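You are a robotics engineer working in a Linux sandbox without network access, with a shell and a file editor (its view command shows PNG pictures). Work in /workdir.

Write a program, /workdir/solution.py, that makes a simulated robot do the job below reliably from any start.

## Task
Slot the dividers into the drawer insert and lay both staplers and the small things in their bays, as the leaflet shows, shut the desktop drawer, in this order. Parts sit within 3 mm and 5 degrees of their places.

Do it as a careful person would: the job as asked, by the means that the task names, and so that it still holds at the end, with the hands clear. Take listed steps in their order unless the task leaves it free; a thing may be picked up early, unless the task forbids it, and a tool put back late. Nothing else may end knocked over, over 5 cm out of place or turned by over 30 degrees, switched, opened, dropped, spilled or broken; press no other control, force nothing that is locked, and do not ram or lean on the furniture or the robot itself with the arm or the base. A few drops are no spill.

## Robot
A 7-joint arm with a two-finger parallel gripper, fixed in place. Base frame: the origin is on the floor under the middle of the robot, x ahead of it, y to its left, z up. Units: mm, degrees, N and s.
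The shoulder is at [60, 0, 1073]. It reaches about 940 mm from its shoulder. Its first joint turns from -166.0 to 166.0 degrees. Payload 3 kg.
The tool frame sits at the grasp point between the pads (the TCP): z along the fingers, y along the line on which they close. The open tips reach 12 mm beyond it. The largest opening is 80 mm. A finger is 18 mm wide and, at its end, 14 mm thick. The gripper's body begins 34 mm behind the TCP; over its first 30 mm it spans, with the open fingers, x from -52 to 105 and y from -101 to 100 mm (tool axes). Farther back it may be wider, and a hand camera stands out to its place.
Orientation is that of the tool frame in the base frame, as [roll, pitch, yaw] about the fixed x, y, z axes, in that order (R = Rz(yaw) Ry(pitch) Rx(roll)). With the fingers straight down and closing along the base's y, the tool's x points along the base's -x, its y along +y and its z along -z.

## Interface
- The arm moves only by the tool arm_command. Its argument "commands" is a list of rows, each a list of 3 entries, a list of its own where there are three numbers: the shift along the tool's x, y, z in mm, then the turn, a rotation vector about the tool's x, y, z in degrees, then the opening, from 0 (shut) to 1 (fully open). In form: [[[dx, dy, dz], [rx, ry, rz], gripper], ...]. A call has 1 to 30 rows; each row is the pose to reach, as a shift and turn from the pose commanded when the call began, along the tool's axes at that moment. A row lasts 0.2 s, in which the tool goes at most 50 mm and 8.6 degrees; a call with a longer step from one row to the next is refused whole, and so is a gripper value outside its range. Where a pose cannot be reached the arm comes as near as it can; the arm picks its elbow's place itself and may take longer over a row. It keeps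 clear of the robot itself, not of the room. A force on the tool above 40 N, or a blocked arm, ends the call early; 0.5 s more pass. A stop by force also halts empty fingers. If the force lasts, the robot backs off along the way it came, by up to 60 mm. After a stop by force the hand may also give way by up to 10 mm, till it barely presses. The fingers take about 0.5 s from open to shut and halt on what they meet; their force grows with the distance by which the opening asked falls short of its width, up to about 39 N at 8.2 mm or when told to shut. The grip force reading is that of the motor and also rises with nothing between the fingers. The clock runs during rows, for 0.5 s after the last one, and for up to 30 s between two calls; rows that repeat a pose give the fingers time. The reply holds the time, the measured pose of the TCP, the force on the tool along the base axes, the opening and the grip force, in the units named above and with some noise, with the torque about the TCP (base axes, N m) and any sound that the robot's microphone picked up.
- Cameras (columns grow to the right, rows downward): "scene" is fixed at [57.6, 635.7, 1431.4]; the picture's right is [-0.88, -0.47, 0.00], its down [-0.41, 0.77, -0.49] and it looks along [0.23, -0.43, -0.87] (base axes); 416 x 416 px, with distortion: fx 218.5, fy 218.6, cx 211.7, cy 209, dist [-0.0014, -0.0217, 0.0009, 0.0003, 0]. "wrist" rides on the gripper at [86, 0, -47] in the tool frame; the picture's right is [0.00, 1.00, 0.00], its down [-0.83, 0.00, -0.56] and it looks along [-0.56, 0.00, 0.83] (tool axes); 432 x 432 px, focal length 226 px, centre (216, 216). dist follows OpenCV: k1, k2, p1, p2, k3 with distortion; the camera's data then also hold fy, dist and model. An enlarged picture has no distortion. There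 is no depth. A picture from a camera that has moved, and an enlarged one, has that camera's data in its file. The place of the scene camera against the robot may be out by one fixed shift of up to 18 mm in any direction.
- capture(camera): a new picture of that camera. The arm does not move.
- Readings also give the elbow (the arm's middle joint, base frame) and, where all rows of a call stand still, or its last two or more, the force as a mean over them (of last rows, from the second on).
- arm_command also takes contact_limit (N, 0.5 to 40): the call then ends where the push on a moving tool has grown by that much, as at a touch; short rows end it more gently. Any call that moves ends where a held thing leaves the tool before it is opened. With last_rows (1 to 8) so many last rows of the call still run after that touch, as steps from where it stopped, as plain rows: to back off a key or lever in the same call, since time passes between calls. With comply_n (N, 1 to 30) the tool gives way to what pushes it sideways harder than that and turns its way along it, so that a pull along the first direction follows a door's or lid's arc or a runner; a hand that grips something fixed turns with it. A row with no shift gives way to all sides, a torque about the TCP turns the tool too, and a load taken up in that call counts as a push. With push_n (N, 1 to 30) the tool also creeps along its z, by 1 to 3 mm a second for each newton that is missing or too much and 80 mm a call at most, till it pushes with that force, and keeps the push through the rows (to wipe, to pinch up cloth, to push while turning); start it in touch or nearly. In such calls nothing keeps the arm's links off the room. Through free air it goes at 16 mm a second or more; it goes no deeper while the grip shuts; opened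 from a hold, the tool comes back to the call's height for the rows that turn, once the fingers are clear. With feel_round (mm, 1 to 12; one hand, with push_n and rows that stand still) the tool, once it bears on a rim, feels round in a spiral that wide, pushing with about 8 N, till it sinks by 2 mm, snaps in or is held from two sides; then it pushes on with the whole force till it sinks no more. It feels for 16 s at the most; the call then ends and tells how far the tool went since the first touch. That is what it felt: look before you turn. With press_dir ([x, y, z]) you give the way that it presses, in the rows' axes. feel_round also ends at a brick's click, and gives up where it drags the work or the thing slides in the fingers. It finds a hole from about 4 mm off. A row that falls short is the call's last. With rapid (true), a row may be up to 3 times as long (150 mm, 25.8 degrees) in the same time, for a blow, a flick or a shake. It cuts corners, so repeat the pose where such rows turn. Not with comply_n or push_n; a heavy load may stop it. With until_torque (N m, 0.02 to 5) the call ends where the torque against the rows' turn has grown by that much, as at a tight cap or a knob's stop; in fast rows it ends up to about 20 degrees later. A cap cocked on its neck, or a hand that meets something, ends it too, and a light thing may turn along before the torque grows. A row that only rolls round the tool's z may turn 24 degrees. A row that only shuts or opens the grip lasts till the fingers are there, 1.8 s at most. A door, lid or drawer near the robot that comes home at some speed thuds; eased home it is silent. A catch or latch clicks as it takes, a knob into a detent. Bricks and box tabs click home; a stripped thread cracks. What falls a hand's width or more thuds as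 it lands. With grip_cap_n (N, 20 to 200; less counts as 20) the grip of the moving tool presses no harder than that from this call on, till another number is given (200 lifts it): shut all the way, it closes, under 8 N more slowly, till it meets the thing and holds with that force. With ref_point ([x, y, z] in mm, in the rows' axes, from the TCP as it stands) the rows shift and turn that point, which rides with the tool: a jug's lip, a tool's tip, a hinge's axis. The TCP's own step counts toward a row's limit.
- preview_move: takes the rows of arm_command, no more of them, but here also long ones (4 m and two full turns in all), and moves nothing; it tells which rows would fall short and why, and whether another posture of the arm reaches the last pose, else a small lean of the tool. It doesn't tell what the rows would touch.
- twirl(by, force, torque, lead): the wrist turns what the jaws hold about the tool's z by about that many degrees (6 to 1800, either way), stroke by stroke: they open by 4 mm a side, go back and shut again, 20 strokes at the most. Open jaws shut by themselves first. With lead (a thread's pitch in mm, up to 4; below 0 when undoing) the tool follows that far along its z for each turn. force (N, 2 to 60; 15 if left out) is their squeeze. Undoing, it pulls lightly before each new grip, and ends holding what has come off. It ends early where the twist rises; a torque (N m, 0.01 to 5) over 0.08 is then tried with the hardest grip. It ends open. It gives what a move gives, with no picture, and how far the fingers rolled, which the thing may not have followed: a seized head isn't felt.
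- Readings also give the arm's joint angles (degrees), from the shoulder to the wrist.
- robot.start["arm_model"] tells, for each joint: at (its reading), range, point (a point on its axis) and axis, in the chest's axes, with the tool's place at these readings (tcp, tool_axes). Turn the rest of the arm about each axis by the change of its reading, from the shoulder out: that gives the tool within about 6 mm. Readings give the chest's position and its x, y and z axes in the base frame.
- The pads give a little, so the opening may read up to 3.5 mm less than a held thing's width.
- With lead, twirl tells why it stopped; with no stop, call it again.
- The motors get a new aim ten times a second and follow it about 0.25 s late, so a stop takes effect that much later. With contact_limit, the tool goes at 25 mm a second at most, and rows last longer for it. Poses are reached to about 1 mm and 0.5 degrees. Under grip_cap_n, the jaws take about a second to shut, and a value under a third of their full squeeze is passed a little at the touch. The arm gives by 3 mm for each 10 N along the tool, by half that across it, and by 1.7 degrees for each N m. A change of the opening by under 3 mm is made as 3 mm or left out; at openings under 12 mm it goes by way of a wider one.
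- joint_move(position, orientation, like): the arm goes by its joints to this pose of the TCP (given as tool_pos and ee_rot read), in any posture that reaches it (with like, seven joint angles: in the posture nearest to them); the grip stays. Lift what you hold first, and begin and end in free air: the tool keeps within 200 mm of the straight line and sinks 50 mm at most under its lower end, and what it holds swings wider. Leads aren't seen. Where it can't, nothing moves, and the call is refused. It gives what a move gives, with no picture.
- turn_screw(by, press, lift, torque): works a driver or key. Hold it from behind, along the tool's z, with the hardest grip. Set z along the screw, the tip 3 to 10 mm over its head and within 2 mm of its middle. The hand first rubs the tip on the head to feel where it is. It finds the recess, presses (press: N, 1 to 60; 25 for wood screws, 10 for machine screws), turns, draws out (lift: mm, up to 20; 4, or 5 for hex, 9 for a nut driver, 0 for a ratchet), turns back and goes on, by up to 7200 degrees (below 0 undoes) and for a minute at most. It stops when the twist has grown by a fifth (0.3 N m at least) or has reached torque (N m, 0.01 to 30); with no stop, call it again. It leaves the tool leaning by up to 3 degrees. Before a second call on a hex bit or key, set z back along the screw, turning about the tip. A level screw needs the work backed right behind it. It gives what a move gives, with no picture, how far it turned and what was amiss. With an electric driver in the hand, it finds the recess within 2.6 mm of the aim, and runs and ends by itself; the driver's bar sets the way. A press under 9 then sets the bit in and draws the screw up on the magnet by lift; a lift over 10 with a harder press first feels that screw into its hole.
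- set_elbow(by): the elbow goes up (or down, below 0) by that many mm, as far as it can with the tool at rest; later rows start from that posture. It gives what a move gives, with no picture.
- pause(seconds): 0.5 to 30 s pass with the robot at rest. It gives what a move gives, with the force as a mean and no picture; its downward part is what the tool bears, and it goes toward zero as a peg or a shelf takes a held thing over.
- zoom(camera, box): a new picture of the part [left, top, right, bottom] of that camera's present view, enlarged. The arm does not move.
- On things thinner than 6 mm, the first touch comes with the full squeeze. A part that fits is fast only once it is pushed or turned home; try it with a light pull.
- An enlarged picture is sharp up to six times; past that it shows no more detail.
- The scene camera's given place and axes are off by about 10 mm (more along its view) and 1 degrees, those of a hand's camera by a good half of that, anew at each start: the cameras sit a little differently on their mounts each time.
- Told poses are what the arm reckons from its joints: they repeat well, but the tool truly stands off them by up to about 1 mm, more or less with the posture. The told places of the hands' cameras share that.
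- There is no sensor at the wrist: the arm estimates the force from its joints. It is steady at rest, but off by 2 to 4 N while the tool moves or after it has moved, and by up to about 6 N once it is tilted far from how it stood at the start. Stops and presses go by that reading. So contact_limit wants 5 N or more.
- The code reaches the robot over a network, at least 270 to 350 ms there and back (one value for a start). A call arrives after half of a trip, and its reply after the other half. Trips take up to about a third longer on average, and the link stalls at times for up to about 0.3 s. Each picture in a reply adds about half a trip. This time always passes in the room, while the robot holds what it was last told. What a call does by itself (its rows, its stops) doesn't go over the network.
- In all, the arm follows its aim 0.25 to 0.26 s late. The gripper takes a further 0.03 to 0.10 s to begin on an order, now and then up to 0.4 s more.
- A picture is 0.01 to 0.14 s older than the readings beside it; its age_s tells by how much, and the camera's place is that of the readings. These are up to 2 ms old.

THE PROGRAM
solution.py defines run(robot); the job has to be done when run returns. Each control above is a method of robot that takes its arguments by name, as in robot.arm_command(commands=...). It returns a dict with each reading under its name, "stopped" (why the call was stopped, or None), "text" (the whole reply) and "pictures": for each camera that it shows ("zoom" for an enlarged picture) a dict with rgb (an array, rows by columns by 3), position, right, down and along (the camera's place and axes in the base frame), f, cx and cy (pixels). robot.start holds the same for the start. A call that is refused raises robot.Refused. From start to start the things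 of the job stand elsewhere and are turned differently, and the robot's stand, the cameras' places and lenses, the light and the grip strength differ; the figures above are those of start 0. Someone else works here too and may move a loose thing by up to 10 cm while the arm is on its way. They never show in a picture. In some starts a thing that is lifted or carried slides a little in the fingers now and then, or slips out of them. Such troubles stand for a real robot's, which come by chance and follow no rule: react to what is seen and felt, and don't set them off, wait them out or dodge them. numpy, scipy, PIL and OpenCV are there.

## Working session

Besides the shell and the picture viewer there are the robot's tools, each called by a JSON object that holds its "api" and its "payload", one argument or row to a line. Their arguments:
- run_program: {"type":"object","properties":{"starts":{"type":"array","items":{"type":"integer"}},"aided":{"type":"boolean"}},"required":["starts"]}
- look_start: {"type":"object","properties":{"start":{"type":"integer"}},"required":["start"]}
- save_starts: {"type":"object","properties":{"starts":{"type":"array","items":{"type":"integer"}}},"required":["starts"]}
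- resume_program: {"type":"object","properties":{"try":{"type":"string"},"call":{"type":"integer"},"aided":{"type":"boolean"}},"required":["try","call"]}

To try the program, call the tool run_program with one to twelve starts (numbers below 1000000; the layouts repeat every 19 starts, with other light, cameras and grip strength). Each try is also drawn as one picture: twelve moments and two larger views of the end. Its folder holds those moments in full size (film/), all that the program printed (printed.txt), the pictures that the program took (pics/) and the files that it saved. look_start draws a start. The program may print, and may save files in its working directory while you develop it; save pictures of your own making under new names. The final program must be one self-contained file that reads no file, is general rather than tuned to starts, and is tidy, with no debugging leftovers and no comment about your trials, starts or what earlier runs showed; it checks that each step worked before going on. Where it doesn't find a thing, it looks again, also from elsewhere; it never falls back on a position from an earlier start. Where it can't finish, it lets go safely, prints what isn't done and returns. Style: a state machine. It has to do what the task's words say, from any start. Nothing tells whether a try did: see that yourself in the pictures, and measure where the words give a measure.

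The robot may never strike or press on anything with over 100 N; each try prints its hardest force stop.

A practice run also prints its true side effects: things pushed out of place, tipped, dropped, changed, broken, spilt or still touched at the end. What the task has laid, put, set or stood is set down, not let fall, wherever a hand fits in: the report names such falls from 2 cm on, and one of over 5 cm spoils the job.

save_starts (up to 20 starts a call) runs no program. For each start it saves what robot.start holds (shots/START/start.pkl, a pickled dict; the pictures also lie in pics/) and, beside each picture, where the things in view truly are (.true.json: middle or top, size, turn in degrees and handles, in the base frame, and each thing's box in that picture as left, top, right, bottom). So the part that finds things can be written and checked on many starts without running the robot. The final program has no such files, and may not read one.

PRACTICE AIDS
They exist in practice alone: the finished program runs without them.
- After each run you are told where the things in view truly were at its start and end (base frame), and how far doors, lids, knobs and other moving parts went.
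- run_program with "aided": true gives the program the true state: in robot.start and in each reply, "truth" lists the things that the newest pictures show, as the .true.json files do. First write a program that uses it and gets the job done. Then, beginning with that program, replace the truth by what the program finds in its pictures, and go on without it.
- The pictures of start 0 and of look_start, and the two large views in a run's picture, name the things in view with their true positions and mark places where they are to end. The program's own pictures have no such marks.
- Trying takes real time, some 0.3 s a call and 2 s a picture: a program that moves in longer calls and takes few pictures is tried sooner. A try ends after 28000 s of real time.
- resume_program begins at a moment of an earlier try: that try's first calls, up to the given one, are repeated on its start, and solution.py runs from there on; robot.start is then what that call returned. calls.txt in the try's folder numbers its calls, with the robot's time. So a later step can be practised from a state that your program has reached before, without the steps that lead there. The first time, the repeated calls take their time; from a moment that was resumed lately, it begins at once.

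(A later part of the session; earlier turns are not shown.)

```bash
cd /workdir && cat src/30_vision.py
```

```text
# ---------------------------------------------------------------------------------------
# Seeing
# ---------------------------------------------------------------------------------------

def ramp(values, low, high):
    return np.clip((values - low) / (high - low), 0.0, 1.0)


def sample(image, pixels):
    """Bilinear values at an array of pixel positions; 0 outside the image."""
    x, y = pixels[..., 0], pixels[..., 1]
    inside = (x >= 0) & (y >= 0) & (x < image.shape[1] - 1) & (y < image.shape[0] - 1)
    x, y = np.where(inside, x, 0.0), np.where(inside, y, 0.0)
    i, j = y.astype(int), x.astype(int)
    a, b = y - i, x - j
    return inside * ((image[i, j] * (1 - b) + image[i, j + 1] * b) * (1 - a)
                     + (image[i + 1, j] * (1 - b) + image[i + 1, j + 1] * b) * a)


@dataclass
class Lens:
    """What is learnt about a camera: its offset from the told pose, and its colour cast."""
    mount: np.ndarray = field(default_factory=lambda: np.eye(4))
    gains: np.ndarray = field(default_factory=lambda: np.ones(3))


class View:
    """A picture with its camera, and the hand as far as it stands in the way."""

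    def __init__(self, picture, lens, hand=NO_BOXES):
        axes = np.array([picture["right"], picture["down"], picture["along"]], float).T
        self.told = pose(Rotation.from_matrix(axes).as_matrix(), picture["position"])
        self.lens, self.hand, self.focal = lens, hand, float(picture["f"])
        self.centre = np.array([picture["cx"], picture["cy"]], float) - 0.5
        rgb = np.asarray(picture["rgb"], np.float32)
        if picture.get("dist") is not None:
            matrix = np.array([[self.focal, 0, self.centre[0]], [0, self.focal, self.centre[1]], UP])
            rgb = cv2.undistort(rgb, matrix, np.array(picture["dist"], float))
        self.rgb = cv2.GaussianBlur(rgb, (0, 0), 0.8)
        self.maps = {}

    @property
    def camera(self):
        return self.told @ self.lens.mount

    def pixels(self, local):
        return local[..., :2] / np.maximum(local[..., 2:], 5.0) * self.focal + self.centre

    def project(self, points):
        return self.pixels(apply(inv(self.camera), points))

    def shows(self, points, screens=NO_BOXES, border=4):
        pixels = self.project(points)
        inside = ((pixels > border) & (pixels < np.array(self.rgb.shape[1::-1]) - 1 - border)).all(-1)
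        return inside & ~hidden(self.camera[:3, 3], points, np.concatenate([self.hand, screens]))

    def map(self, kind):
        if kind not in self.maps:
            self.maps[kind] = colour_map(self.rgb * self.lens.gains.astype(np.float32), kind)
        return self.maps[kind]


def colour_map(rgb, kind):
    """How much each pixel looks like the given kind of surface, from 0 to about 1."""
    red, green, blue = np.moveaxis(rgb, -1, 0)
    light = rgb.mean(-1)
    a, b = (red - green) / (red + green + 20), (green - blue) / (green + blue + 20)
    wood = ramp(a + b, 0.10, 0.18)
    level = np.average(light, weights=wood + 1e-6)
    return {
        "light": lambda: light / 60,
        "pale": lambda: rgb.min(-1) / 80,
        "wood": lambda: wood,
        "dark": lambda: (1 - wood) * ramp(light / level, 0.95, 0.7) * (light > 1),
        "white": lambda: (1 - wood) * ramp(light / level, 1.0, 1.25),
        "cream": lambda: ramp(np.hypot(a, b), 0.11, 0.05) * ramp(light, 80, 115),
        "ridge": lambda: ramp(cv2.morphologyEx(rgb.min(-1), cv2.MORPH_TOPHAT, np.ones((13, 13))), 10, 30),
        "red": lambda: ramp(a - 0.7 * np.maximum(b, 0), 0.06, 0.32),
        "blue": lambda: ramp(-b, 0.04, 0.22) * ramp(a - b, -0.1, 0.0),
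        "green": lambda: ramp(np.minimum(b, 0) - a, 0.02, 0.18),
        "orange": lambda: (ramp(a + 0.6 * b, 0.22, 0.40) * ramp(a - 0.33 * b, 0.0, 0.03)
                           * ramp(b - 0.6 * a, 0.0, 0.05)),
        "yellow": lambda: ramp(b - a, 0.10, 0.32) * ramp(a - 0.42 * b, 0.0, -0.03),
    }[kind]()


def edge_samples(view, frame, edges, screens, spacing=4.0):
    """Visible points along directed edges, and the image normals towards the darker side."""
    to_camera = inv(view.camera) @ frame
    ends = view.pixels(apply(to_camera, edges))
    counts = np.clip(norm(ends[:, 1] - ends[:, 0], axis=1) / spacing, 1, 120).astype(int)
    which = np.repeat(np.arange(len(edges)), counts)
    share = np.array([(k + 0.5) / n for n in counts for k in range(n)]).reshape(-1, 1)
    along = (edges[:, 1] - edges[:, 0])[which]
    points = edges[which, 0] + share * along
    ahead = unit(view.pixels(apply(to_camera, points + unit(along)))
                 - view.pixels(apply(to_camera, points)))
    seen = view.shows(apply(frame, points), screens)
    return points[seen], (ahead[:, ::-1] * (-1, 1))[seen]


def nearest_steps(image, pixels, normals, reach):
    """Offset (pixels) and strength of the best fall of the image along each normal."""
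    span = int(min(reach.max(), 40)) + 2
    offsets = np.arange(-span - 1, span + 2)
    spots = pixels[:, None] + offsets[:, None] * normals[:, None]
    profile = sample(image, np.clip(spots, 0, np.array(image.shape[::-1]) - 1.01))
    fall, offsets = (profile[:, :-2] - profile[:, 2:]) / 2, offsets[1:-1]
    peak = (fall[:, 1:-1] >= fall[:, :-2]) & (fall[:, 1:-1] > fall[:, 2:])
    closeness = np.maximum(1 - (offsets[1:-1] / (reach[:, None] + 1)) ** 2, 0)
    merit = peak * fall[:, 1:-1] * closeness
    each, best = np.arange(len(fall)), merit.argmax(1) + 1
    before, top, after = fall[each, best - 1], fall[each, best], fall[each, best + 1]
    fraction = np.clip(0.5 * (after - before) / np.maximum(2 * top - before - after, 1e-6), -1, 1)
    return offsets[best] + fraction, np.where(merit.max(1) > 0, top, 0.0)


@dataclass
class Fit:
    pose: np.ndarray
    support: float = 0.0
    count: int = 0


def fit_edges(views, outline, frame, slack, reaches, screens=NO_BOXES, mount_slack=None, noise=1.0):
    """Move frame until its outline lies on the edges in the views.

    outline(view, frame) gives directed edges by kind of colour map. slack says how far each of
    the frame's six freedoms may be off; with mount_slack the camera's mount is adjusted as well.
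    """
    lens = views[0].lens
    first_frame, first_mount = frame, lens.mount
    scale = np.r_[slack, np.zeros(6) if mount_slack is None else mount_slack]
    basis = np.diag(scale)[scale > 0]
    values = np.zeros(len(basis))

    def unpack(trial):
        change = trial @ basis
        return first_frame @ twist(change[:6]), first_mount @ twist(change[6:])

    def misses(trial, matches):
        body, mount = unpack(trial)
        return np.concatenate([
            ((view.pixels(apply(inv(view.told @ mount) @ body, points)) - found) * normals).sum(1)
            for view, points, found, normals in matches])

    for reach in reaches:
        matches, strengths, sizes = [], [], []
        for view, kind, edges in [(v, *item) for v in views for item in outline(v, frame).items()]:
            points, normals = edge_samples(view, frame, edges, screens)
            if len(points):
                local = apply(inv(view.camera) @ frame, points)
                pixels, size = view.pixels(local), local[:, 2] / view.focal
                offset, strength = nearest_steps(
                    view.map(kind), pixels, normals, np.maximum(reach / size, 2.0))
                matches.append((view, points, pixels + offset[:, None] * normals, normals))
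                strengths.append(strength)
                sizes.append(size)
        if not matches:
            return Fit(first_frame)
        trust, size = ramp(np.concatenate(strengths), 0.015, 0.05), np.concatenate(sizes)
        for spread in (reach, reach / 2, reach / 4, reach / 4):
            miss = misses(values, matches) * size
            slope = np.array([misses(values + step, matches) * size - miss
                              for step in 1e-3 * np.eye(len(values))]).T / 1e-3
            weighted = slope.T * trust / (noise + noise * (miss / spread) ** 2) ** 2
            values -= np.linalg.solve(weighted @ slope + np.eye(len(values)), weighted @ miss + values)
        frame, lens.mount = unpack(values)
    close = abs(misses(values, matches)) * size < np.maximum(1.0, size)
    return Fit(frame, float(np.mean(close & (trust > 0.3))), len(close))


def climb(score, start, spread, rounds=10, crowd=200):
    """The pose near start with the best score, by random search that narrows round by round."""
    chance = np.random.default_rng(0)
    mean, cover = np.zeros(6), np.diag(np.square(spread, dtype=float))
    best, best_score = mean, -np.inf
    for _ in range(rounds):
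        trials = np.vstack([best, mean, chance.multivariate_normal(mean, cover, crowd)])
        scores = score(start @ twist(trials))
        elite = trials[np.argsort(-scores)[:crowd // 8]]
        best, best_score = elite[0], scores.max()
        cover = 0.15 * cover + 0.85 * (elite - mean).T @ (elite - mean) / len(elite)
        mean = elite.mean(0)
    return start @ twist(best), float(best_score)


def best_of(score, groups, spread):
    """The best pose and its score, climbing from the winners of the best few groups of poses."""
    winners = np.array([group[score(group).argmax()] for group in groups])
    return max((climb(score, winner, spread) for winner in winners[np.argsort(-score(winners))[:4]]),
               key=lambda found: found[1])


def lattice(xs, ys, z):
    return np.array([(x, y, z) for x in xs for y in ys], float)


DRAWER_PATTERN = (
    ("dark", lattice((-145, -120, 0, 120, 145), (-75, -50, 0, 70, 93), RIM)),
    ("white", lattice((-158, -130, 0, 130, 158), (103, 130, 210, 300), UNIT_TOP)),
    ("wood", np.vstack([lattice((-150, -75, 0, 75, 150), (-113,), 841),
                        lattice((-185, 185), (-90, -30, 30), RIM),
                        lattice((-215, 215), (150, 250), UNIT_TOP)])))


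def spot_drawer(view):
    """Rough pose of the open drawer, a dark tray before a white unit on wood, and its score."""
    def score(frames):
        to_camera = inv(view.camera) @ frames
        return np.prod([sample(view.map(kind), view.pixels(apply(to_camera, points))).mean(-1)
                        for kind, points in DRAWER_PATTERN], axis=0)

    places = [(x, y) for x in range(-300, 901, 25) for y in range(-900, 901, 25)
              if 300 < math.hypot(x, y) < 950]
    frames = [twist([(x, y, 0, 0, 0, yaw) for x, y in places]) for yaw in range(0, 360, 10)]
    return best_of(score, frames, (15, 15, 0, 0, 0, 5))


def spot_rack(views, standing, guess):
    """Pose of the rack from the pale tops of the dividers that stand in it, given with their slots."""
    points = np.vstack([apply(slot, lattice((0,), np.linspace(-0.48, 0.48, 12) * part.size[1], 18))
                        for part, slot in standing.items()])
    ridges = [(view, cv2.GaussianBlur(view.map("ridge"), (0, 0), 4)) for view in views]

    def score(frames):
        shown = sum(sample(ridge, view.pixels(apply(inv(view.camera) @ frames, points))).mean(-1)
                    for view, ridge in ridges)
        return shown * (1 + 0.02 * frames[:, :3, 0] @ guess[:3, 0])

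    places = shift(*combinations(range(-120, 121, 5), range(-120, 121, 20)))
    return best_of(score, [guess @ turn("z", yaw) @ places for yaw in range(0, 360, 4)], (2, 8, 0, 0, 0, 2))[0]


def insert_outline(view, frame):
    """The floor and the rim of the insert, both lighter than the walls between them."""
    floor = loop(-INNER_X, INNER_X, -INNER_Y, INNER_Y, FLOOR)
    rim = loop(-INNER_X, INNER_X, -INNER_Y, INNER_Y, RIM)[:, ::-1]
    eye = apply(inv(frame), view.camera[:3, 3])
    inward = np.cross(UP, unit(floor[:, 1] - floor[:, 0]))
    facing = ((eye - floor[:, 0]) * inward).sum(1) > 0.12 * (eye[2] - FLOOR)
    return {"light": np.concatenate([floor[facing], rim[facing]])}


def unit_outline(view, frame):
    return {"white": loop(-165, 165, 96, 320, UNIT_TOP)[[0, 1, 3]]}


def drawer_outline(view, frame):
    return {"wood": loop(-153, 153, -105, 96, 796)[[0, 1, 3], ::-1], **unit_outline(view, frame)}


def edge_sides(mesh, eye):
    """1 or -1 for the edges with the body's colour on their left or right only, else 0."""
    left, right = (eye @ mesh[:, k].T > (mesh[:, 0] * mesh[:, k]).sum(1) for k in (2, 3))
    return left.astype(int) - right


def silhouette(mesh, view, frame):
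    sides = edge_sides(mesh, apply(inv(frame), view.camera[:3, 3]))
    return np.concatenate([mesh[sides > 0, :2], mesh[sides < 0, 1::-1]])


def covered(view, boxes, grow=0):
    """Mask of the pixels in which the boxes show."""
    mask = np.zeros(view.rgb.shape[:2], np.uint8)
    grid = np.array(list(itertools.product(np.linspace(-1, 1, 5), repeat=3)))
    for local in apply(inv(view.camera) @ boxes, grid):
        pixels = view.pixels(local[local[:, 2] > 10]).round().astype(np.int32)
        if len(pixels):
            cv2.fillConvexPoly(mask, cv2.convexHull(pixels), 1)
    return cv2.dilate(mask, np.ones((2 * grow + 1,) * 2)) > 0


def mark_on_unit(view, frame):
    """On the blank white top of the unit a divider shows by its edges alone: paint their hull cream."""
    top = covered(view, frame @ [box(-161, 161, 100, 316, UNIT_TOP - 0.1, UNIT_TOP)])
    light = np.log(view.rgb.mean(-1) + 10)
    edges = cv2.blur(abs(light - cv2.GaussianBlur(light, (0, 0), 1.5)), (3, 3)) > 0.008
    inner = cv2.erode((top & ~covered(view, view.hand, 8)).astype(np.uint8), np.ones((5, 5)))
    _, labels, stats, _ = cv2.connectedComponentsWithStats(inner * edges)
    pixels = np.argwhere((labels > 0) & (stats[labels, cv2.CC_STAT_AREA] > 40))[:, ::-1].astype(np.int32)
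    hull = np.zeros_like(inner)
    if len(pixels):
        cv2.fillConvexPoly(hull, cv2.convexHull(pixels), 1)
    view.map("cream")[top] = cv2.erode(hull, np.ones((5, 5)))[top]


def enclosed(mesh, view, sums, frames, samples=10):
    """For each pose the sum of an image, given as running row sums, inside the mesh's outline."""
    to_camera = inv(view.camera) @ frames
    sides = edge_sides(mesh, inv(to_camera)[:, :3, 3])
    trial, edge = np.nonzero(sides)
    ends = view.pixels(apply(to_camera[trial], mesh[edge, :2]))
    run = ends[:, 1] - ends[:, 0]
    spots = ends[:, :1] + run[:, None] * ((np.arange(samples) + 0.5) / samples)[:, None]
    spots[..., 0] = np.clip(spots[..., 0] - 0.5, 0, sums.shape[1] - 1.01)
    return np.bincount(trial, -sides[trial, edge] * run[:, 1] * sample(sums, spots).mean(1), len(frames))


def blobs(view, part, lookalikes, height):
    """Places at that height where patches of the part's colour show, the largest first."""
    mask = (view.map(part.colour) > 0.5) & ~covered(view, np.concatenate([view.hand, lookalikes]), 2)
    _, _, stats, centres = cv2.connectedComponentsWithStats(mask.astype(np.uint8))
    rays = np.c_[(centres - view.centre) / view.focal, np.ones(len(centres))] @ view.camera[:3, :3].T
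    depths = (height - view.camera[2, 3]) / np.minimum(rays[:, 2], -0.05)
    areas = stats[:, cv2.CC_STAT_AREA] * (depths / view.focal) ** 2
    least = 0.08 * part.size[1] * max(part.size[0], part.size[2])
    return [view.camera[:3, 3] + depths[i] * rays[i] for i in np.argsort(-areas) if i and areas[i] > least]


def crossing(views, part, near, lookalikes):
    """Where the lines of sight to the part's colour meet, or None if no view shows it."""
    matrix, vector, seen = 0.002 * np.eye(3), 0.002 * near, False
    for view in views:
        spots = [spot for spot in blobs(view, part, lookalikes, near[2]) if norm(spot - near) < 130]
        if spots:
            ray = unit(spots[0] - view.camera[:3, 3])
            across = np.eye(3) - np.outer(ray, ray)
            matrix, vector, seen = matrix + across, vector + across @ spots[0], True
    return np.linalg.solve(matrix, vector) if seen else None


def lowest(part, frames):
    corners = part.mesh[:, 0] if part.kind in ("tape", "remover") else CUBE * part.size / 2
    return apply(frames, corners)[..., 2].min(-1)


def squared(part, frame):
    """frame, turned and moved as little as puts one face of the part on one of the surfaces."""
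    axis = abs(frame[2, :3]).argmax()
    normal, half = frame[:3, axis] * np.sign(frame[2, axis]), part.size[axis] / 2
    surfaces = (DESK_TOP, BASE_TOP, FLOOR, UNIT_TOP) + (POST_TOP,) * (part.kind == "divider")
    height = min(surfaces, key=lambda z: abs(z + half - frame[2, 3]))
    righting = unit(np.cross(normal, UP)) * angle_between(normal, UP)
    return twist([*frame[:2, 3], height + half, *righting]) @ pose(frame[:3, :3])


def level_slack(frame):
    """Slack for fit_edges that lets a part slide and turn on the surface it lies on."""
    upward = abs(frame[2, :3]) > 0.9
    return np.r_[3 * ~upward, 3 * upward]


class Match:
    """Scores poses of a part: its colour inside the outline counts for, any other against.

    Nothing counts where a lookalike shows, and nothing counts against where a screen may hide it.
    """

    def __init__(self, part, views, near, screens, lookalikes):
        self.part, self.views, self.screens, self.sums, self.areas = part, views, screens, [], []
        for view in views:
            vote = 2 * view.map(part.colour) - 1
            unknown = covered(view, np.concatenate([view.hand, lookalikes]), 1) | covered(view, screens) & (vote < 0)
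            weight = ~unknown * (apply(inv(view.camera), near)[2] / view.focal) ** 2 / len(views)
            self.sums.append(np.cumsum(weight * vote, axis=1))
            self.areas.append(np.cumsum(weight, axis=1))

    def total(self, images, frames):
        return sum(enclosed(self.part.mesh, view, sums, frames) for view, sums in zip(self.views, images))

    def __call__(self, frames):
        sunk = np.maximum(DESK_TOP - 1 - lowest(self.part, frames), 0)
        return self.total(self.sums, frames) - 0.3 * self.part.size[1] * sunk

    def share(self, frame):
        """How much of the visible outline is filled with the part's colour."""
        return 0.5 + 0.5 * self.total(self.sums, frame[None])[0] / (self.total(self.areas, frame[None])[0] + 100)

    def search(self, near):
        """The best pose round near for each way in which the part can lie, the best first."""
        lies = {"divider": [(0, 0), (0, 55), (0, 90)], "tape": [(0, 0), (0, 60)],
                "stapler": [(0, 0), (0, 90), (0, -90)]}.get(
            self.part.kind, [(0, 0), (0, 90), (0, -90), (0, 180), (90, 0), (-90, 0)])
        offsets = shift(*combinations(*[(-12, 0, 12)] * 3))
        found = []
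        for lie in lies:
            trials = offsets @ (shift(*near) @ turn("xyz", *lie, range(0, 360, 20)))[:, None]
            scores = self(trials.reshape(-1, 4, 4)).reshape(len(trials), -1)
            first = scores.max(1).argmax()
            for k in (first, (first + 9) % 18):
                frame, _ = climb(self, trials[k, scores[k].argmax()], (6, 8, 6, 5, 8, 10), 8, 120)
                frame, score = climb(self, frame, (2, 2, 2, 3, 6, 3), 8, 120)
                found.append((score * (1 + 0.03 * frame[2, 2]), frame))
        return [frame for _, frame in sorted(found, key=lambda pair: -pair[0])]

    def levelled(self, frame):
        """The best pose near frame in which the part lies square on one of the surfaces."""
        start = squared(self.part, frame)
        lie = pose(start[:3, :3])
        return climb(lambda frames: self(frames @ lie), shift(*start[:3, 3]), (3, 3, 0, 0, 0, 3), 8, 80)[0] @ lie


def part_outline(part):
    """A thing shows by its colour; of a divider the faces that look up are the lightest."""
    def outline(view, frame):
        if part.kind != "divider":
            return {part.colour: silhouette(part.mesh, view, frame)}
        lit = part.mesh.copy()
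        lit[:, 2:] *= (lit[:, 2:] @ frame[2, :3] > 0.4)[..., None]
        return {"pale": silhouette(lit, view, frame)}
    return outline


def slide_along(part, views, frame, screens):
    """How far a divider lies from frame along its length, by the stretch where its long edges show."""
    half, slides = part.size[1] / 2, np.arange(-60, 61)
    scores = -0.01 * abs(slides)
    for view in views:
        edges = part_outline(part)(view, frame)["pale"] * (1, 1 + 60 / half, 1)
        points, normals = edge_samples(view, frame, edges[edges[:, 0, 1] != edges[:, 1, 1]], screens)
        if len(points):
            pixels = view.project(apply(frame, points))
            _, strength = nearest_steps(view.map("pale"), pixels, normals, np.full(len(points), 1.5))
            scores += (abs(points[:, 1] - slides[:, None]) < half) @ (ramp(strength, 0.01, 0.04) - 0.5)
    return slides[scores.argmax()]


def fit_divider(part, views, frame, screens):
    """The pose near frame that fits the divider's edges; lying flat if that fits as well."""
    def fit(start, flat=False):
        slack = level_slack(start) if flat else (4, 6, 4, 2, 0 if abs(start[2, 0]) < 0.4 else 5, 2)
        return fit_edges(views, part_outline(part), start, slack, (7, 4, 2, 1.5), screens)

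    best = fit(frame)
    slide = slide_along(part, views, best.pose, screens)
    if abs(slide) > 4:
        best = max(best, fit(best.pose @ shift(y=slide)), key=lambda found: found.support * found.count)
    if abs(best.pose[2, 0]) < 0.97:
        return best
    flat = fit(squared(part, best.pose), flat=True)
    return flat if flat.support > 0.93 * best.support else best


def fit_thing(match, frame, in_bay):
    """The pose near frame that fits the thing's outline; lying square if that fits as well.

    Close to the floor of a bay there is nothing that could hold it at a slant.
    """
    level = match.levelled(frame)
    scores = match(np.array([level, frame]))
    settled = in_bay and abs(frame - level)[2, 3] < 7 and frame[2, :3] @ level[2, :3] > 0.9
    square = scores[0] > (0.85 if settled else 0.97) * scores[1]
    start, slack = (level, level_slack(level)) if square else (frame, (2, 2, 2, 3, 3, 3))
    return fit_edges(match.views, part_outline(match.part), start, slack, (3, 2, 1.5), match.screens)


def right_way_round(part, views, frame):
    """Of the four poses with a divider's outline, the one that agrees with its notch and its last pose."""
    before = frame if part.pose is None else part.pose

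    def merit(option):
        notch = np.array(part.notch) + (2 * option[2, 0], 0, 0)
        gap, beside = (apply(option, notch + rows(0, *combinations(ys, (-4, 0, 4))))
                       for ys in ((-1.2, 0, 1.2), (-9, -7, 7, 9)))
        contrast = np.mean([sample(view.map("pale"), view.project(beside)).mean()
                            - sample(view.map("pale"), view.project(gap)).mean() for view in views])
        return contrast * abs(option[2, 0]) + np.diag(inv(before) @ option)[1:3] @ (0.3, 0.05)

    return max(frame @ turn("xz", *combinations((0, 180), (0, 180))), key=merit) if part.notch else frame


def fit_held_end(view, frame, end):
    """How far a held divider lies from frame along its length, by where its outline stops near end.

    Beyond the camera it is the top corner that stands out, short of the camera the bottom one.
    """
    along = end + np.sign(end) * np.arange(-25, 25, 0.1)
    height = 18 * np.sign(abs(along) - abs(apply(inv(frame), view.camera[:3, 3])[1]))
    points = apply(frame, rows([[-0.5], [0], [0.5]], along, height))
    seen = view.shows(points[1])
    profile = np.minimum.accumulate(sample(view.map("pale"), view.project(points[:, seen])).mean(0))
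    fall = np.log((profile[:-8] + 0.5) / (profile[8:] + 0.5))
    return along[seen][4 + fall.argmax()] - end if fall.max(initial=0) > 0.08 else None
```

```bash
cd /workdir && cat src/40_arm.py src/45_looking.py
```

```text
# ---------------------------------------------------------------------------------------
# Moving
# ---------------------------------------------------------------------------------------

SHOULDER = np.array([60.0, 0.0, 1073.0])
CRUISE = 870.0
CAMERA = shift(86.2, 0, -46.5) @ turn("YZ", -34.3, 90)


class Setback(Exception):
    """A step did not work out; the message says what was seen or felt."""


def azimuth(points):
    return bearing(points - SHOULDER)


def spin_of(frames):
    """How far the hand is turned about its own axis from the middle of the last joint's range."""
    x, z = frames[..., :3, 0], frames[..., :3, 2]
    upright = x + x[..., 2:] / (1 + 1e-9 - z[..., 2:]) * (z - UP)
    return wrap(bearing(-upright) - azimuth(frames[..., :3, 3]) - 40)


def lean_of(frame):
    return unit(np.cross(-UP, frame[:3, 2])) * angle_between(-UP, frame[:3, 2])


def within_reach(frames):
    """Whether the arm reaches these tool poses without coming near its own body."""
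    z = frames[..., :3, 2]
    wrist = frames[..., :3, 3] - 207 * z - SHOULDER
    along = (wrist * z).sum(-1)
    across = np.sqrt(np.maximum((wrist ** 2).sum(-1) - along ** 2, 0))
    corners = apply(frames, [(106, 0, -60), (0, 103, -70), (0, -103, -70), (0, 0, -260)])
    clear = norm((corners - SHOULDER)[..., :2], axis=-1).min(-1) > 215
    outward = (z * unit(wrist * (1, 1, 0))).sum(-1)
    return (np.hypot(along, across - 88) < 708) & clear & (abs(spin_of(frames)) < 160) & (outward < 0.66)


def route(start, goal, step, swing):
    """Poses along the straight line, turning the way that the last joint allows, eased at both ends."""
    first, last = (np.r_[f[:3, 3], lean_of(f), spin_of(f) + azimuth(f[:3, 3]) + 40] for f in (start, goal))
    change = last - first
    count = max(1, math.ceil(max(norm(change[:3]) / step, (norm(change[3:6]) + abs(change[6])) / swing)))
    shares = np.r_[0.4, np.ones(count - 1), 0.45, 0.15] if count > 1 and step > 5 else np.ones(count)
    return [twist(row[:6]) @ down(row[6]) for row in first + np.outer(np.cumsum(shares) / shares.sum(), change)]


class Arm:
    """Drives the robot by absolute poses.

    aim is the pose that it was last told; load has the box of what it holds, in the tool frame.
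    """

    def __init__(self, robot):
        self.robot, self.lens = robot, Lens()
        self.read(robot.start)
        self.aim, self.opening, self.landings = self.pose, self.width, 1
        self.load, self.held_width, self.lost = NO_BOXES, 0.0, False

    def read(self, reply):
        self.reply, self.width = reply, reply["width"]
        self.pose = shift(*reply["tool_pos"]) @ turn("xyz", *reply["ee_rot"])
        self.force = np.array(reply.get("mean force", reply["force"]))

    def send(self, poses, **options):
        steps = inv(self.aim) @ np.array(poses)
        rows = [[step[:3, 3].round(3).tolist(), rotvec(step).round(4).tolist(), self.opening / 80]
                for step in steps]
        self.read(self.robot.arm_command(commands=rows, **options))
        self.aim = poses[-1]

    def move(self, goal, step=40.0, swing=8.0, settle=0, touch=None, bearing_on=False):
        """Go to goal. With touch (N), stop at a contact and tell whether there was one."""
        start = self.aim
        turning = norm(rotvec(inv(start) @ goal)) > 0.2
        poses = route(start, goal if turning else pose(start[:3, :3], goal[:3, 3]), step, swing)
        poses += poses[-1:] * settle
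        for chunk in np.array_split(poses, math.ceil(len(poses) / 22)):
            self.send(chunk, **({"contact_limit": touch} if touch else {}))
            if self.reply["stopped"] or "out of reach" in self.reply["text"]:
                return self.stopped(start, turning, touch)
            self.check_hold()
        if not touch and not bearing_on:
            error = inv(self.aim) @ self.pose
            self.landings = 1 if norm(error[:3, 3]) > 2 else min(self.landings + 1, 8)
            self.aim = self.aim @ twist(np.r_[error[:3, 3], rotvec(error) * turning] / self.landings)
        return False

    def travel(self, goal):
        """Go to goal over the top of all that is on the desk."""
        boxes = np.concatenate([hand_boxes(self.opening), self.load])
        poses = np.array([self.aim] + route(self.aim, goal, 40, 8))
        height = CRUISE + (poses[:, 2, 3] - bottoms(poses[:, None] @ boxes).min(1)).max()
        for end in (self.aim, goal):
            if end[2, 3] < height - 3:
                self.move(shift(z=height - end[2, 3]) @ end, 30)
        self.move(goal, 30, settle=1)

    def creep(self, goal, step=5.0, touch=8.0):
        """Go to goal through what should be free air."""
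        if self.move(goal, step, 2.0, touch=touch):
            raise Setback("something was in the way")

    def approach(self, goal):
        """Travel to above goal, and come down with care where things may stand."""
        margin = RIM + 30 - bottoms(goal @ hand_boxes(self.opening)).min()
        self.travel(shift(z=max(margin, 0.0)) @ goal)
        if margin > 0:
            self.creep(goal)

    def stopped(self, start, turning, touch):
        reason, self.landings = self.reply["stopped"] or "out of reach", 0
        if touch and "as much as was asked" in reason:
            way = unit(self.aim[:3, 3] - start[:3, 3])
            reached = start[:3, 3] + way * (way @ (self.pose[:3, 3] - start[:3, 3]))
            self.aim = pose((self.pose if turning else start)[:3, :3], reached)
            self.check_hold()
            return True
        self.aim = self.pose
        self.check_hold()
        raise Setback(f"the arm stopped: {reason}")

    def check_hold(self):
        if self.width < 0.4 * self.held_width:
            self.load, self.held_width, self.lost = NO_BOXES, 0.0, True
            raise Setback("it left the fingers")

    def set_fingers(self, opening):
        self.opening, self.load, self.held_width = float(np.clip(opening, 0, 80)), NO_BOXES, 0.0
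        self.send([self.aim] * 2)

    def view(self, target=None, radius=0.0):
        """A picture of the wrist camera; enlarged to the given ball if there is one."""
        if target is None:
            picture = self.robot.capture(camera="wrist")["pictures"]["wrist"]
        else:
            local = apply(inv(self.pose @ CAMERA @ self.lens.mount), target)
            half = int(np.clip(226 * radius / local[2], 36, 215))
            left, top = (np.clip(216 + 226 * local[:2] / local[2], half, 432 - half) - half).astype(int).tolist()
            frame = [left, top, left + 2 * half, top + 2 * half]
            picture = self.robot.zoom(camera="wrist", box=frame)["pictures"]["zoom"]
        hand = hand_boxes(self.width)[:-1] + np.diag([1.0, 0.5, 1.0, 0.0])
        return View(picture, self.lens, self.pose @ np.concatenate([hand, self.load]))


# ---------------------------------------------------------------------------------------
# Keeping track of the desk
# ---------------------------------------------------------------------------------------

class Desk:
    """Where the furniture and the parts were last seen."""

    def __init__(self):
        self.drawer = self.unit = self.insert = self.rack = None
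        self.parts = make_parts()
        self.slots = dict(zip(self.parts, RACK_SLOTS))
        self.racked = dict(self.slots)

    def part_boxes(self, parts):
        return np.array([part.pose @ part.box for part in parts if part.pose is not None]).reshape(-1, 4, 4)

    def furniture(self):
        return np.concatenate([self.drawer @ np.concatenate([DESK_BOXES, WALL_BOXES, LEAFLET_BOXES, DRAWER_BOXES]),
                               self.unit @ UNIT_BOXES, self.insert @ INSERT_BOXES])

    def obstacles(self, but):
        return np.concatenate([self.furniture(), NO_BOXES if self.rack is None else self.rack @ RACK_BOXES,
                               self.part_boxes(part for part in self.parts if part.name != but.name)])

    def screens(self, part):
        boxes = self.obstacles(part)
        return boxes[tops(boxes) > FLOOR + 10]

    def lookalikes(self, part):
        if part.kind != "divider":
            return self.drawer @ LEAFLET_BOXES
        others = self.part_boxes(other for other in self.slots if other is not part)
        return np.concatenate([self.drawer @ PALE_BOXES, others])

    def holds(self, point):
        """Whether the point lies over the part of the desk top that is in use."""
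        x, y, _ = apply(inv(self.drawer), point)
        return -500 < x < 620 and -240 < y < 340

    def in_drawer(self, frame):
        return frame is not None and (abs((inv(self.drawer) @ frame)[:2, 3]) < (INNER_X, INNER_Y)).all()

    def taken(self, part, frame):
        """Whether furniture or another divider is known to stand at frame."""
        errors = [inv(other.pose) @ frame for other in self.slots if other is not part and other.pose is not None]
        return (any(norm(error[[0, 2], 3]) < 3 and abs(error[1, 1]) > 0.99 for error in errors)
                or gaps(frame @ block(0.1, part.size[1] - 30, 28), self.furniture()) < -1)

    def bears(self, part, frame):
        """Whether the part would rest on something at frame."""
        return lowest(part, frame) < POST_TOP + 3 or gaps(frame @ part.box, self.obstacles(part)) < 3

    def target(self, part):
        return self.insert @ part.place

    def misfit(self, part):
        """Distance and angle between the part and its place."""
        errors = inv(self.target(part)) @ part.pose @ part.twins
        angles = angle_between(UP, errors[:, :3, 2]) if part.kind == "tape" else norm(rotvec(errors), axis=1)
        return norm(errors[0, :3, 3]), angles.min()

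    def fits(self, part):
        distance, angle = self.misfit(part)
        return distance < (2.0 if part.rounds < 4 else 2.7) and angle < (3.0 if part.rounds < 4 else 4.5)


class Eyes:
    """Takes the wrist camera round and enters what it sees on the desk."""

    def __init__(self, arm, desk):
        self.arm, self.desk = arm, desk

    def station(self, position, heading, pitch):
        """Bring the camera to position, or as near to it as the arm reaches."""
        tool = shift(*position) @ down(heading, pitch) @ shift(*-CAMERA[:3, 3])
        outward = unit((tool[:3, 3] - SHOULDER) * (1, 1, 0))
        options = shift(*np.outer(outward, sorted(range(-400, 201, 10), key=abs))) @ tool
        free = within_reach(options)
        if self.desk.insert is not None:
            free &= gaps(options @ box(-110, 110, -110, 110, -260, 0), self.desk.furniture()) > 0
        if not free.any():
            raise Setback("the camera cannot be brought there")
        self.arm.opening = 0.0 if self.arm.held_width else 80.0
        self.arm.travel(options[free.argmax()])

    def view(self, target=None, radius=0.0):
        view = self.arm.view(target, radius)
        mark_on_unit(view, self.desk.unit)
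        return view

    def face(self, target, side, distance):
        """Look down at target at a slant, which keeps the glare off glossy tops."""
        heading = azimuth(target) + side
        self.station(target - distance * down(heading, 30)[:3, 2], heading, 0)

    def circle_round(self, target, radius, sides=(-65, 0, 65)):
        views = []
        for side in sides if spin_of(self.arm.aim) < -40 else sides[::-1]:
            self.face(target, side, max(230, 1.8 * radius))
            views.append(self.view(target, radius))
        return views

    def spot_drawer(self):
        """A wide view of the open drawer, and its rough pose."""
        scene = self.arm.robot.capture(camera="scene")["pictures"]["scene"]
        towards = azimuth(spot_drawer(View(scene, Lens()))[0][:3, 3])
        for heading in (towards, 0, 45, -45, 90, -90):
            self.station(SHOULDER + apply(turn("z", heading), (370, 0, 185)), heading, -8)
            view = self.arm.view()
            drawer, score = spot_drawer(view)
            if score > 0.4:
                return view, drawer
        raise Setback("no open drawer is in sight")

    def survey(self):
        """Find the drawer, and learn the camera's colour cast and its true place on the hand."""
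        self.arm.lens = Lens()
        wide, drawer = self.spot_drawer()
        white = apply(drawer, dict(DRAWER_PATTERN)["white"])
        pixels = wide.project(white[wide.shows(white)])
        self.arm.lens.gains = 220 / np.array([np.median(sample(wide.rgb[..., i], pixels)) for i in range(3)])
        views, close = [wide], []
        for x, y, side, pitch in ((-110, 0, 0, -8), (0, 70, 260, -8), (110, 0, 180, -8), (0, -45, 90, -15)):
            self.station(apply(drawer, (x, y, 1000)), bearing(drawer[:3, 0]) + side, pitch)
            views.append(self.arm.view())
            close += [self.arm.view(apply(drawer, (half, 0, 780)), 120) for half in (-75, 75)]
        drawer = fit_edges(views, drawer_outline, drawer, (15, 15, 0, 0, 0, 4), (25, 14, 9, 5),
                           drawer @ DRAWER_BOXES[4:], (6, 6, 6, 0.05, 0.05, 0.05)).pose
        screens = drawer @ np.concatenate([DRAWER_BOXES[4:], UNIT_BOXES, INSERT_BOXES[5:]])
        fit = Fit(drawer)
        for group, reaches in ((views, (4, 3, 2, 1.5)), (close, (2, 1.5, 1.5))):
            fit = fit_edges(group, insert_outline, fit.pose, (5, 5, 0, 0, 0, 2), reaches, screens, (6, 6, 6, 1, 1, 1))
        if fit.support < 0.4:
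            raise Setback("the insert does not show clearly")
        self.desk.drawer = self.desk.insert = fit.pose
        self.desk.unit = fit_edges(views, unit_outline, fit.pose, (3, 5, 0, 0, 0, 1), (6, 3, 2)).pose

    def track_insert(self):
        """The insert lies loose in the drawer; the dividers that sit in it help to place it."""
        desk = self.desk
        seated = [apply(part.place, loop(-2, 2, -part.size[1] / 2, part.size[1] / 2, 18))
                  for part in desk.slots if part.placed]

        def outline(view, frame):
            return {**insert_outline(view, frame), **({"pale": np.concatenate(seated)} if seated else {})}

        self.station(apply(desk.insert, (0, -45, 1000)), bearing(desk.insert[:3, 1]), -15)
        views = [self.arm.view(apply(desk.insert, (half, 0, 780)), 120) for half in (-75, 75)]
        screens = np.concatenate([desk.drawer @ DRAWER_BOXES[4:], desk.insert @ INSERT_BOXES[5:],
                                  desk.part_boxes(desk.parts)])
        fits = [fit_edges(views, outline, desk.insert, (4, 8, 0, 0, 0, 2), reaches, screens)
                for reaches in ((4, 2.5, 1.5, 1.5), (16, 8, 4, 2, 1.5))]
        fit = max(fits, key=lambda found: found.support)
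        if fit.support < 0.3:
            raise Setback("the insert does not show clearly")
        for part in desk.parts:
            if part.placed:
                part.pose = fit.pose @ inv(desk.insert) @ part.pose
        desk.insert = fit.pose

    def track_rack(self):
        """Find the rack beside the drawer and the dividers that still stand in it."""
        desk = self.desk
        guess = desk.drawer @ shift(-280, -30) if desk.rack is None else desk.rack
        centres = itertools.chain([guess[:3, 3]], self.sightings(next(iter(desk.racked))))
        for x, y, _ in itertools.islice(centres, 4):
            views = self.circle_round(np.array([x, y, POST_TOP + 10]), 160)
            rack = spot_rack(views, desk.racked, pose(guess[:3, :3], (x, y, 0)))
            fits = {part: fit_divider(part, views, rack @ slot, desk.drawer @ DRAWER_BOXES)
                    for part, slot in desk.racked.items()}
            if max(fit.support for fit in fits.values()) > 0.65:
                desk.rack = rack
                break
        for part, fit in fits.items():
            if fit.support > 0.65:
                part.pose = fit.pose
            else:
                del desk.racked[part]

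    def sightings(self, part):
        """Places on the desk where the part's colour shows, from one wide view after another."""
        desk = self.desk
        side = -1 if part.kind == "divider" else 1
        spots = [apply(desk.drawer, (side * x, y, FLOOR))
                 for x, y in ((330, 0), (0, 0), (0, -190), (330, 170), (0, 200), (-330, 0))]
        for spot in spots if part.pose is None else [part.pose[:3, 3]] + spots:
            self.face(spot, 0, 380)
            found = blobs(self.view(), part, desk.lookalikes(part), spot[2] + 10)
            yield from [place for place in found if desk.holds(place)][:2]

    def match(self, part, views, near):
        return Match(part, views, near, self.desk.screens(part), self.desk.lookalikes(part))

    def confirm(self, part, views, frame):
        """The part's pose if the views show it close to frame, else None."""
        desk = self.desk
        if part.kind == "divider":
            fit = fit_divider(part, views, frame, desk.screens(part))
            return fit.pose if fit.support > 0.65 and not desk.taken(part, fit.pose) else None
        match = self.match(part, views, frame[:3, 3])
        frame = fit_thing(match, frame, desk.in_drawer(frame)).pose
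        if part.kind == "tape":
            frame = frame @ turn("z", bearing((inv(frame) @ desk.insert)[:3, 0]))
        return frame if match.share(frame) > 0.65 else None

    def identify(self, part, views, near):
        """The part's pose in these views, however it lies, or None."""
        desk = self.desk
        if part.kind == "divider":
            for frame in (part.pose, None if desk.rack is None else desk.rack @ desk.slots[part]):
                if frame is not None and norm(frame[:3, 3] - near) < 60:
                    frame = self.confirm(part, views, frame)
                    if frame is not None:
                        return frame
        spot = crossing(views, part, near, desk.lookalikes(part))
        if spot is None:
            return None
        match = self.match(part, views, spot)
        frames = match.search(spot)
        if part.kind != "divider":
            return self.confirm(part, views, frames[0])
        along = shift(*frames[0][:3, 3]) @ turn("z", bearing(frames[0][:3, 1]) - 90)
        frames += [match.levelled(along @ turn("y", roll)) for roll in (0, 90)]
        fits = [fit for fit in (fit_divider(part, views, frame, match.screens) for frame in frames)
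                if fit.support > 0.45 and match.share(fit.pose) > 0.6 and not desk.taken(part, fit.pose)]
        fit = max(fits, default=None, key=lambda found: (
            desk.bears(part, found.pose), found.support * match(found.pose[None])[0]))
        return fit and right_way_round(part, views, fit.pose)

    def examine(self, part, near):
        """Look for the part from three sides, once more if it lies off the middle of the views."""
        for _ in range(2):
            frame = self.identify(part, self.circle_round(near, part.size[1] / 2 + 45), near)
            if frame is None:
                return False
            part.pose, off, near = frame, norm(frame[:3, 3] - near), frame[:3, 3]
            if off < 35:
                break
        return True

    def find(self, part):
        """Update the part's pose: where it is expected, else wherever its colour shows."""
        if part.kind == "divider" and self.desk.racked and not self.desk.in_drawer(part.pose):
            self.track_rack()
        return (part in self.desk.racked
                or part.pose is not None and self.examine(part, part.pose[:3, 3])
                or any(self.examine(part, near) for near in self.sightings(part)))

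    def still_there(self, part):
        """Whether the thing between the fingers lies as it was last seen."""
        return self.match(part, [self.arm.view()], part.pose[:3, 3]).share(part.pose) > 0.45
```

```bash
cd /workdir && cat src/50_planning.py
```

```text
# ---------------------------------------------------------------------------------------
# Planning
# ---------------------------------------------------------------------------------------

DEPTHS = (1.5, 3, 6, 8, 10, 13, 16, 20, 25)
OFFSETS = (0, 6, -6, 14, -14, 28, -28, 44, -44, 60, -60, 78, -78)
DROPS = (0, 2, 4, 6, 8, 10, 12, 15, 18, 21, 24, 28)
LET_GO = 2.5


@dataclass
class Carry:
    """Close the fingers at grip and open them at release; hold is the part in the tool frame."""
    grip: np.ndarray
    hold: np.ndarray
    target: np.ndarray
    drop: float
    opening: float
    width: float
    depth: float
    final: bool = True

    @property
    def release(self):
        return shift(z=self.drop) @ self.target @ inv(self.hold)


@dataclass
class Stroke:
    """Move the fingertips from start by change: bearing on the part, or behind it."""
    start: np.ndarray
    change: np.ndarray
    opening: float
    on_top: bool


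def lean(tools):
    return angle_between(-UP, tools[..., :3, 2])


def usable(tools):
    return (lean(tools) < 56) & within_reach(tools)


def clearance(tools, openings, obstacles):
    """The room round the hand at each pose; its body is kept a little farther off than its fingers."""
    boxes = hand_boxes(0) + np.reshape(openings, (-1, 1, 1, 1)) * (hand_boxes(1) - hand_boxes(0))
    room = gaps(tools[:, None] @ boxes, obstacles)
    return np.minimum(room[:, :8].min(1), room[:, 8:].min(1) - 2.5)


def pinch_grips(part, pinch):
    """Grips with the fingers closing on one line: tool poses, holds, widths, spans, depths, merits.

    The hand swings about that line and may be canted against it; the part then turns to lie
    flat on the pads as they close.
    """
    length, width, _ = part.size[abs(pinch[:3, :3]).argmax(0)]
    thin = part.kind == "divider"
    cants = range(-50, 51, 10) if width < 6 else range(-20, 21, 5)
    ways = rows(*combinations(range(0, 360, 5), (0, 180), cants))
    ways = ways[lean(part.pose @ pinch @ turn("YZX", *ways.T)) < 51]
    offsets = [offset for offset in OFFSETS if abs(offset) <= (length / 2 - 11 if thin else 0.12 * length)]
    way, offset = combinations(np.arange(len(ways)), offsets)
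    middles = pinch @ shift(offset) @ turn("YZ", *ways[way, :2].T)
    normals = part.mesh[:, 2]
    heights = (part.mesh[:, 0] * normals).sum(1) - middles[:, :3, 3] @ normals.T
    slopes = -middles[:, :3, 2] @ normals.T
    entries = np.where(slopes > 0.05, heights / np.maximum(slopes, 0.05), np.inf).min(1)

    k, depth = combinations(np.arange(len(middles)), DEPTHS)
    entry, cant = entries[k], ways[way[k], 2]
    sine, cosine = np.sin(np.radians(abs(cant))), np.cos(np.radians(cant))
    extra = np.minimum(depth + width / 2 * sine, 2 * entry * cosine) * sine / cosine
    bite = depth - width / 2 * sine
    skin = middles[k] @ shift(z=-entry)
    tools = part.pose @ skin @ turn("x", cant) @ shift(0, np.sign(cant) * extra / 2, depth - TIP)
    holds = inv(skin @ shift(z=depth - TIP))
    merit = (10 * np.minimum(bite / np.clip(entry, 7, 25), 1) - 0.05 * depth - 0.12 * abs(cant)
             - (0.04 if thin else 0.15) * abs(offset[k]) - 0.04 * lean(tools))
    span = width * cosine + extra
    keep = (bite > 0.45 * entry) & (span < 76) & usable(tools)
    return [column[keep] for column in (tools, holds, np.full(len(k), width), span, depth, merit)]


def plan_carry(part, targets, costs, obstacles, most_drop, hold_test=None):
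    """The best way to take the part where it lies and set it down at one of the targets, or None."""
    columns = [np.concatenate(group) for group in zip(*(pinch_grips(part, pinch) for pinch in part.pinches))]
    tools, holds, widths, spans, depths, merits = columns
    best, best_score = None, -np.inf
    order = np.argsort(-merits)
    for batch in np.array_split(order, len(order) // 150 + 1):
        if not len(batch) or merits[batch[0]] - costs.min() < best_score:
            break
        pairs = usable(targets @ inv(holds[batch])[:, None])
        keep = pairs.any(1) & (True if hold_test is None else hold_test(holds[batch]))
        batch, pairs = batch[keep], pairs[keep]
        openings = np.minimum(spans[batch] + np.array([[16], [8], [3]]), 80)
        rooms = np.array([clearance(tools[batch], opening, obstacles) for opening in openings])
        ease = np.where(rooms > 0, np.minimum(rooms, 4) + np.minimum(openings - spans[batch], 12) / 3 - 8, -np.inf)
        own = gaps(tools[batch, None] @ hand_boxes(0)[8:], [part.pose @ part.box]).min(1) > 3
        grip, target = np.nonzero(pairs & (own & np.isfinite(ease.max(0)))[:, None])
        scores = merits[batch[grip]] + 0.5 * ease.max(0)[grip] - costs[target]
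        for drop in [drop for drop in DROPS if drop <= most_drop]:
            hopeful = scores - 0.4 * drop > best_score
            grip, target, scores = grip[hopeful], target[hopeful], scores[hopeful]
            if not len(grip):
                break
            releases = shift(z=drop) @ targets[target] @ inv(holds[batch[grip]])
            room = clearance(releases, widths[batch[grip]] + LET_GO, obstacles)
            totals = np.where(room > 0, scores - 0.4 * drop - 0.02 * lean(releases), -np.inf)
            i = totals.argmax()
            if totals[i] > best_score:
                k, opening = batch[grip[i]], openings[ease[:, grip[i]].argmax(), grip[i]]
                best = Carry(tools[k], holds[k], targets[target[i]], drop, opening, widths[k], depths[k])
                best_score = totals[i]
    return best


def plan_fitting(part, desk):
    """Carry the part straight to its place."""
    def end_in_view(holds):
        corners = apply(holds, CUBE * part.size / 2) - CAMERA[:3, 3]
        return (corners[..., 0] < 0.08 * corners[..., 2]).all(1)

    target, obstacles = desk.target(part), desk.obstacles(part)
    if part.kind == "divider":
        plan = plan_carry(part, target @ part.twins, np.zeros(len(part.twins)), obstacles, 12, end_in_view)
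        return plan and replace(plan, hold=plan.hold @ inv(plan.target) @ target, target=target)
    twin, tilt = combinations(np.arange(len(part.twins)), (0, -8) if part.kind == "tape" else (0,))
    edge = shift(0, part.size[1] / 2, -part.size[2] / 2)
    targets = target @ edge @ turn("x", tilt) @ inv(edge) @ part.twins[twin]
    return plan_carry(part, targets, 0.1 * abs(tilt), obstacles, 28)


def plan_parking(part, desk):
    """Set the part down on the drawer unit so that it can be taken in a better way.

    A divider is laid flat with its top edge over the unit's front, a thing as upright as can be.
    """
    if part.kind == "divider":
        twins = np.concatenate([part.twins, turn("z", [180])])
        targets, costs = desk.unit @ shift(0, 101, UNIT_TOP + 2) @ turn("zx", 90, 90) @ twins, np.zeros(len(twins))
    else:
        tilts = [(0, 0)] + [tilt for a in (15, -15, 30, -30, 90, -90) for tilt in ((a, 0), (0, a))
                            if abs(a) < angle_between(UP, part.pose[:3, 2]) - 30]
        k, yaw = combinations(np.arange(len(tilts)), range(0, 360, 30))
        tilts = np.array(tilts)[k]
        frames = turn("z", yaw) @ pose(part.place[:3, :3]) @ turn("xy", *tilts.T)
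        depth = abs(frames[:, 1, :3]) @ part.size / 2
        targets = desk.unit @ shift(0, 125 + 0.4 * depth, UNIT_TOP - lowest(part, frames)) @ frames
        costs = 0.15 * abs(tilts).sum(1) + 0.01 * abs(wrap(yaw))
    plan = plan_carry(part, targets, costs, desk.obstacles(part), 8)
    return plan and replace(plan, final=False)


def fingertips(point, headings, opening):
    """Tool poses, upright or leaning, that put the lowest edge of the fingertips level with point."""
    frames = down(*combinations(headings, (0, 10, -10, 20, -20), (0, 10, -10, 20, -20))) @ shift(z=-TIP)
    return shift(*point[:2], point[2] - bottoms(frames[:, None] @ hand_boxes(opening)[:2]).min(1)) @ frames


def best_stroke(starts, path, opening, obstacles, on_top):
    """Of the start poses, the most upright one with room for the hand all along the path."""
    tools = (path[:, None] @ starts).reshape(-1, 4, 4)
    room = np.where(usable(tools), clearance(tools, opening, obstacles), -1).reshape(len(path), -1).min(0)
    merit = np.where(room > 0, np.minimum(room, 4) - 0.3 * lean(starts) - 0.005 * abs(spin_of(starts)), -np.inf)
    return Stroke(starts[merit.argmax()], path[-1], opening, on_top) if room.max() > 0 else None


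def plan_drag(part, desk):
    """Bear on top of a part that lies nearly right: press a divider home, slide a thing to its place."""
    target = desk.target(part)
    frame = max(part.pose @ part.twins, key=lambda twin: np.trace(inv(target) @ twin))
    error = inv(target) @ frame
    yaw = 0.0 if part.kind == "tape" else bearing(error[:3, 0])
    if part.kind == "divider":
        close, change = norm(error[:2, 3]) < 1.5 and error[2, 3] < 18 and abs(yaw) < 2, np.eye(4)
    else:
        close = norm(error[:2, 3]) < 28 and error[2, 3] < 4 and abs(yaw) < 40
        change = shift(*target[:2, 3]) @ turn("z", -yaw) @ shift(*-frame[:2, 3])
    if not close or angle_between(UP, frame[:3, 2]) > 10:
        return None
    opening = max(part.size[0] - 32, 0.0)
    top = apply(frame, (0, 0, part.size[2] / 2))
    starts = fingertips(top, bearing(frame[:3, 0]) + np.arange(0, 360, 15), opening)
    return best_stroke(starts, np.array([np.eye(4), change]), opening, desk.obstacles(part), True)


def plan_push(part, desk):
    """Push a part that leaves no room for the fingers the shortest way to where it can be taken."""
    obstacles = desk.obstacles(part)
    body = shift(z=2) @ part.pose @ block(*(part.size - 2))
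    for distance, axis, sign in itertools.product((30, 55, 85, 120), (1, 0, 2), (1, -1)):
        along = sign * part.pose[:3, axis]
        way = unit(along * (1, 1, 0))
        path = shift(*np.outer(way, np.linspace(0, distance, 8)))
        room = gaps(path @ body, obstacles)
        if (abs(along[2]) > 0.7 or room.min() < min(room[0], 0) - 0.5
                or not desk.holds(part.pose[:3, 3] + (distance + 80) * way)):
            continue
        behind = part.pose[:3, 3] - along * part.size[axis] / 2 - 14 * way - 0.5 * UP
        stroke = best_stroke(fingertips(behind, bearing(way) + np.array([0, 180]), 0.0), path, 0.0, obstacles, False)
        moved = replace(part, pose=shift(*(distance - 12) * way) @ part.pose)
        if stroke and (plan_parking(moved, desk) or plan_fitting(moved, desk)):
            return stroke
    return None
```

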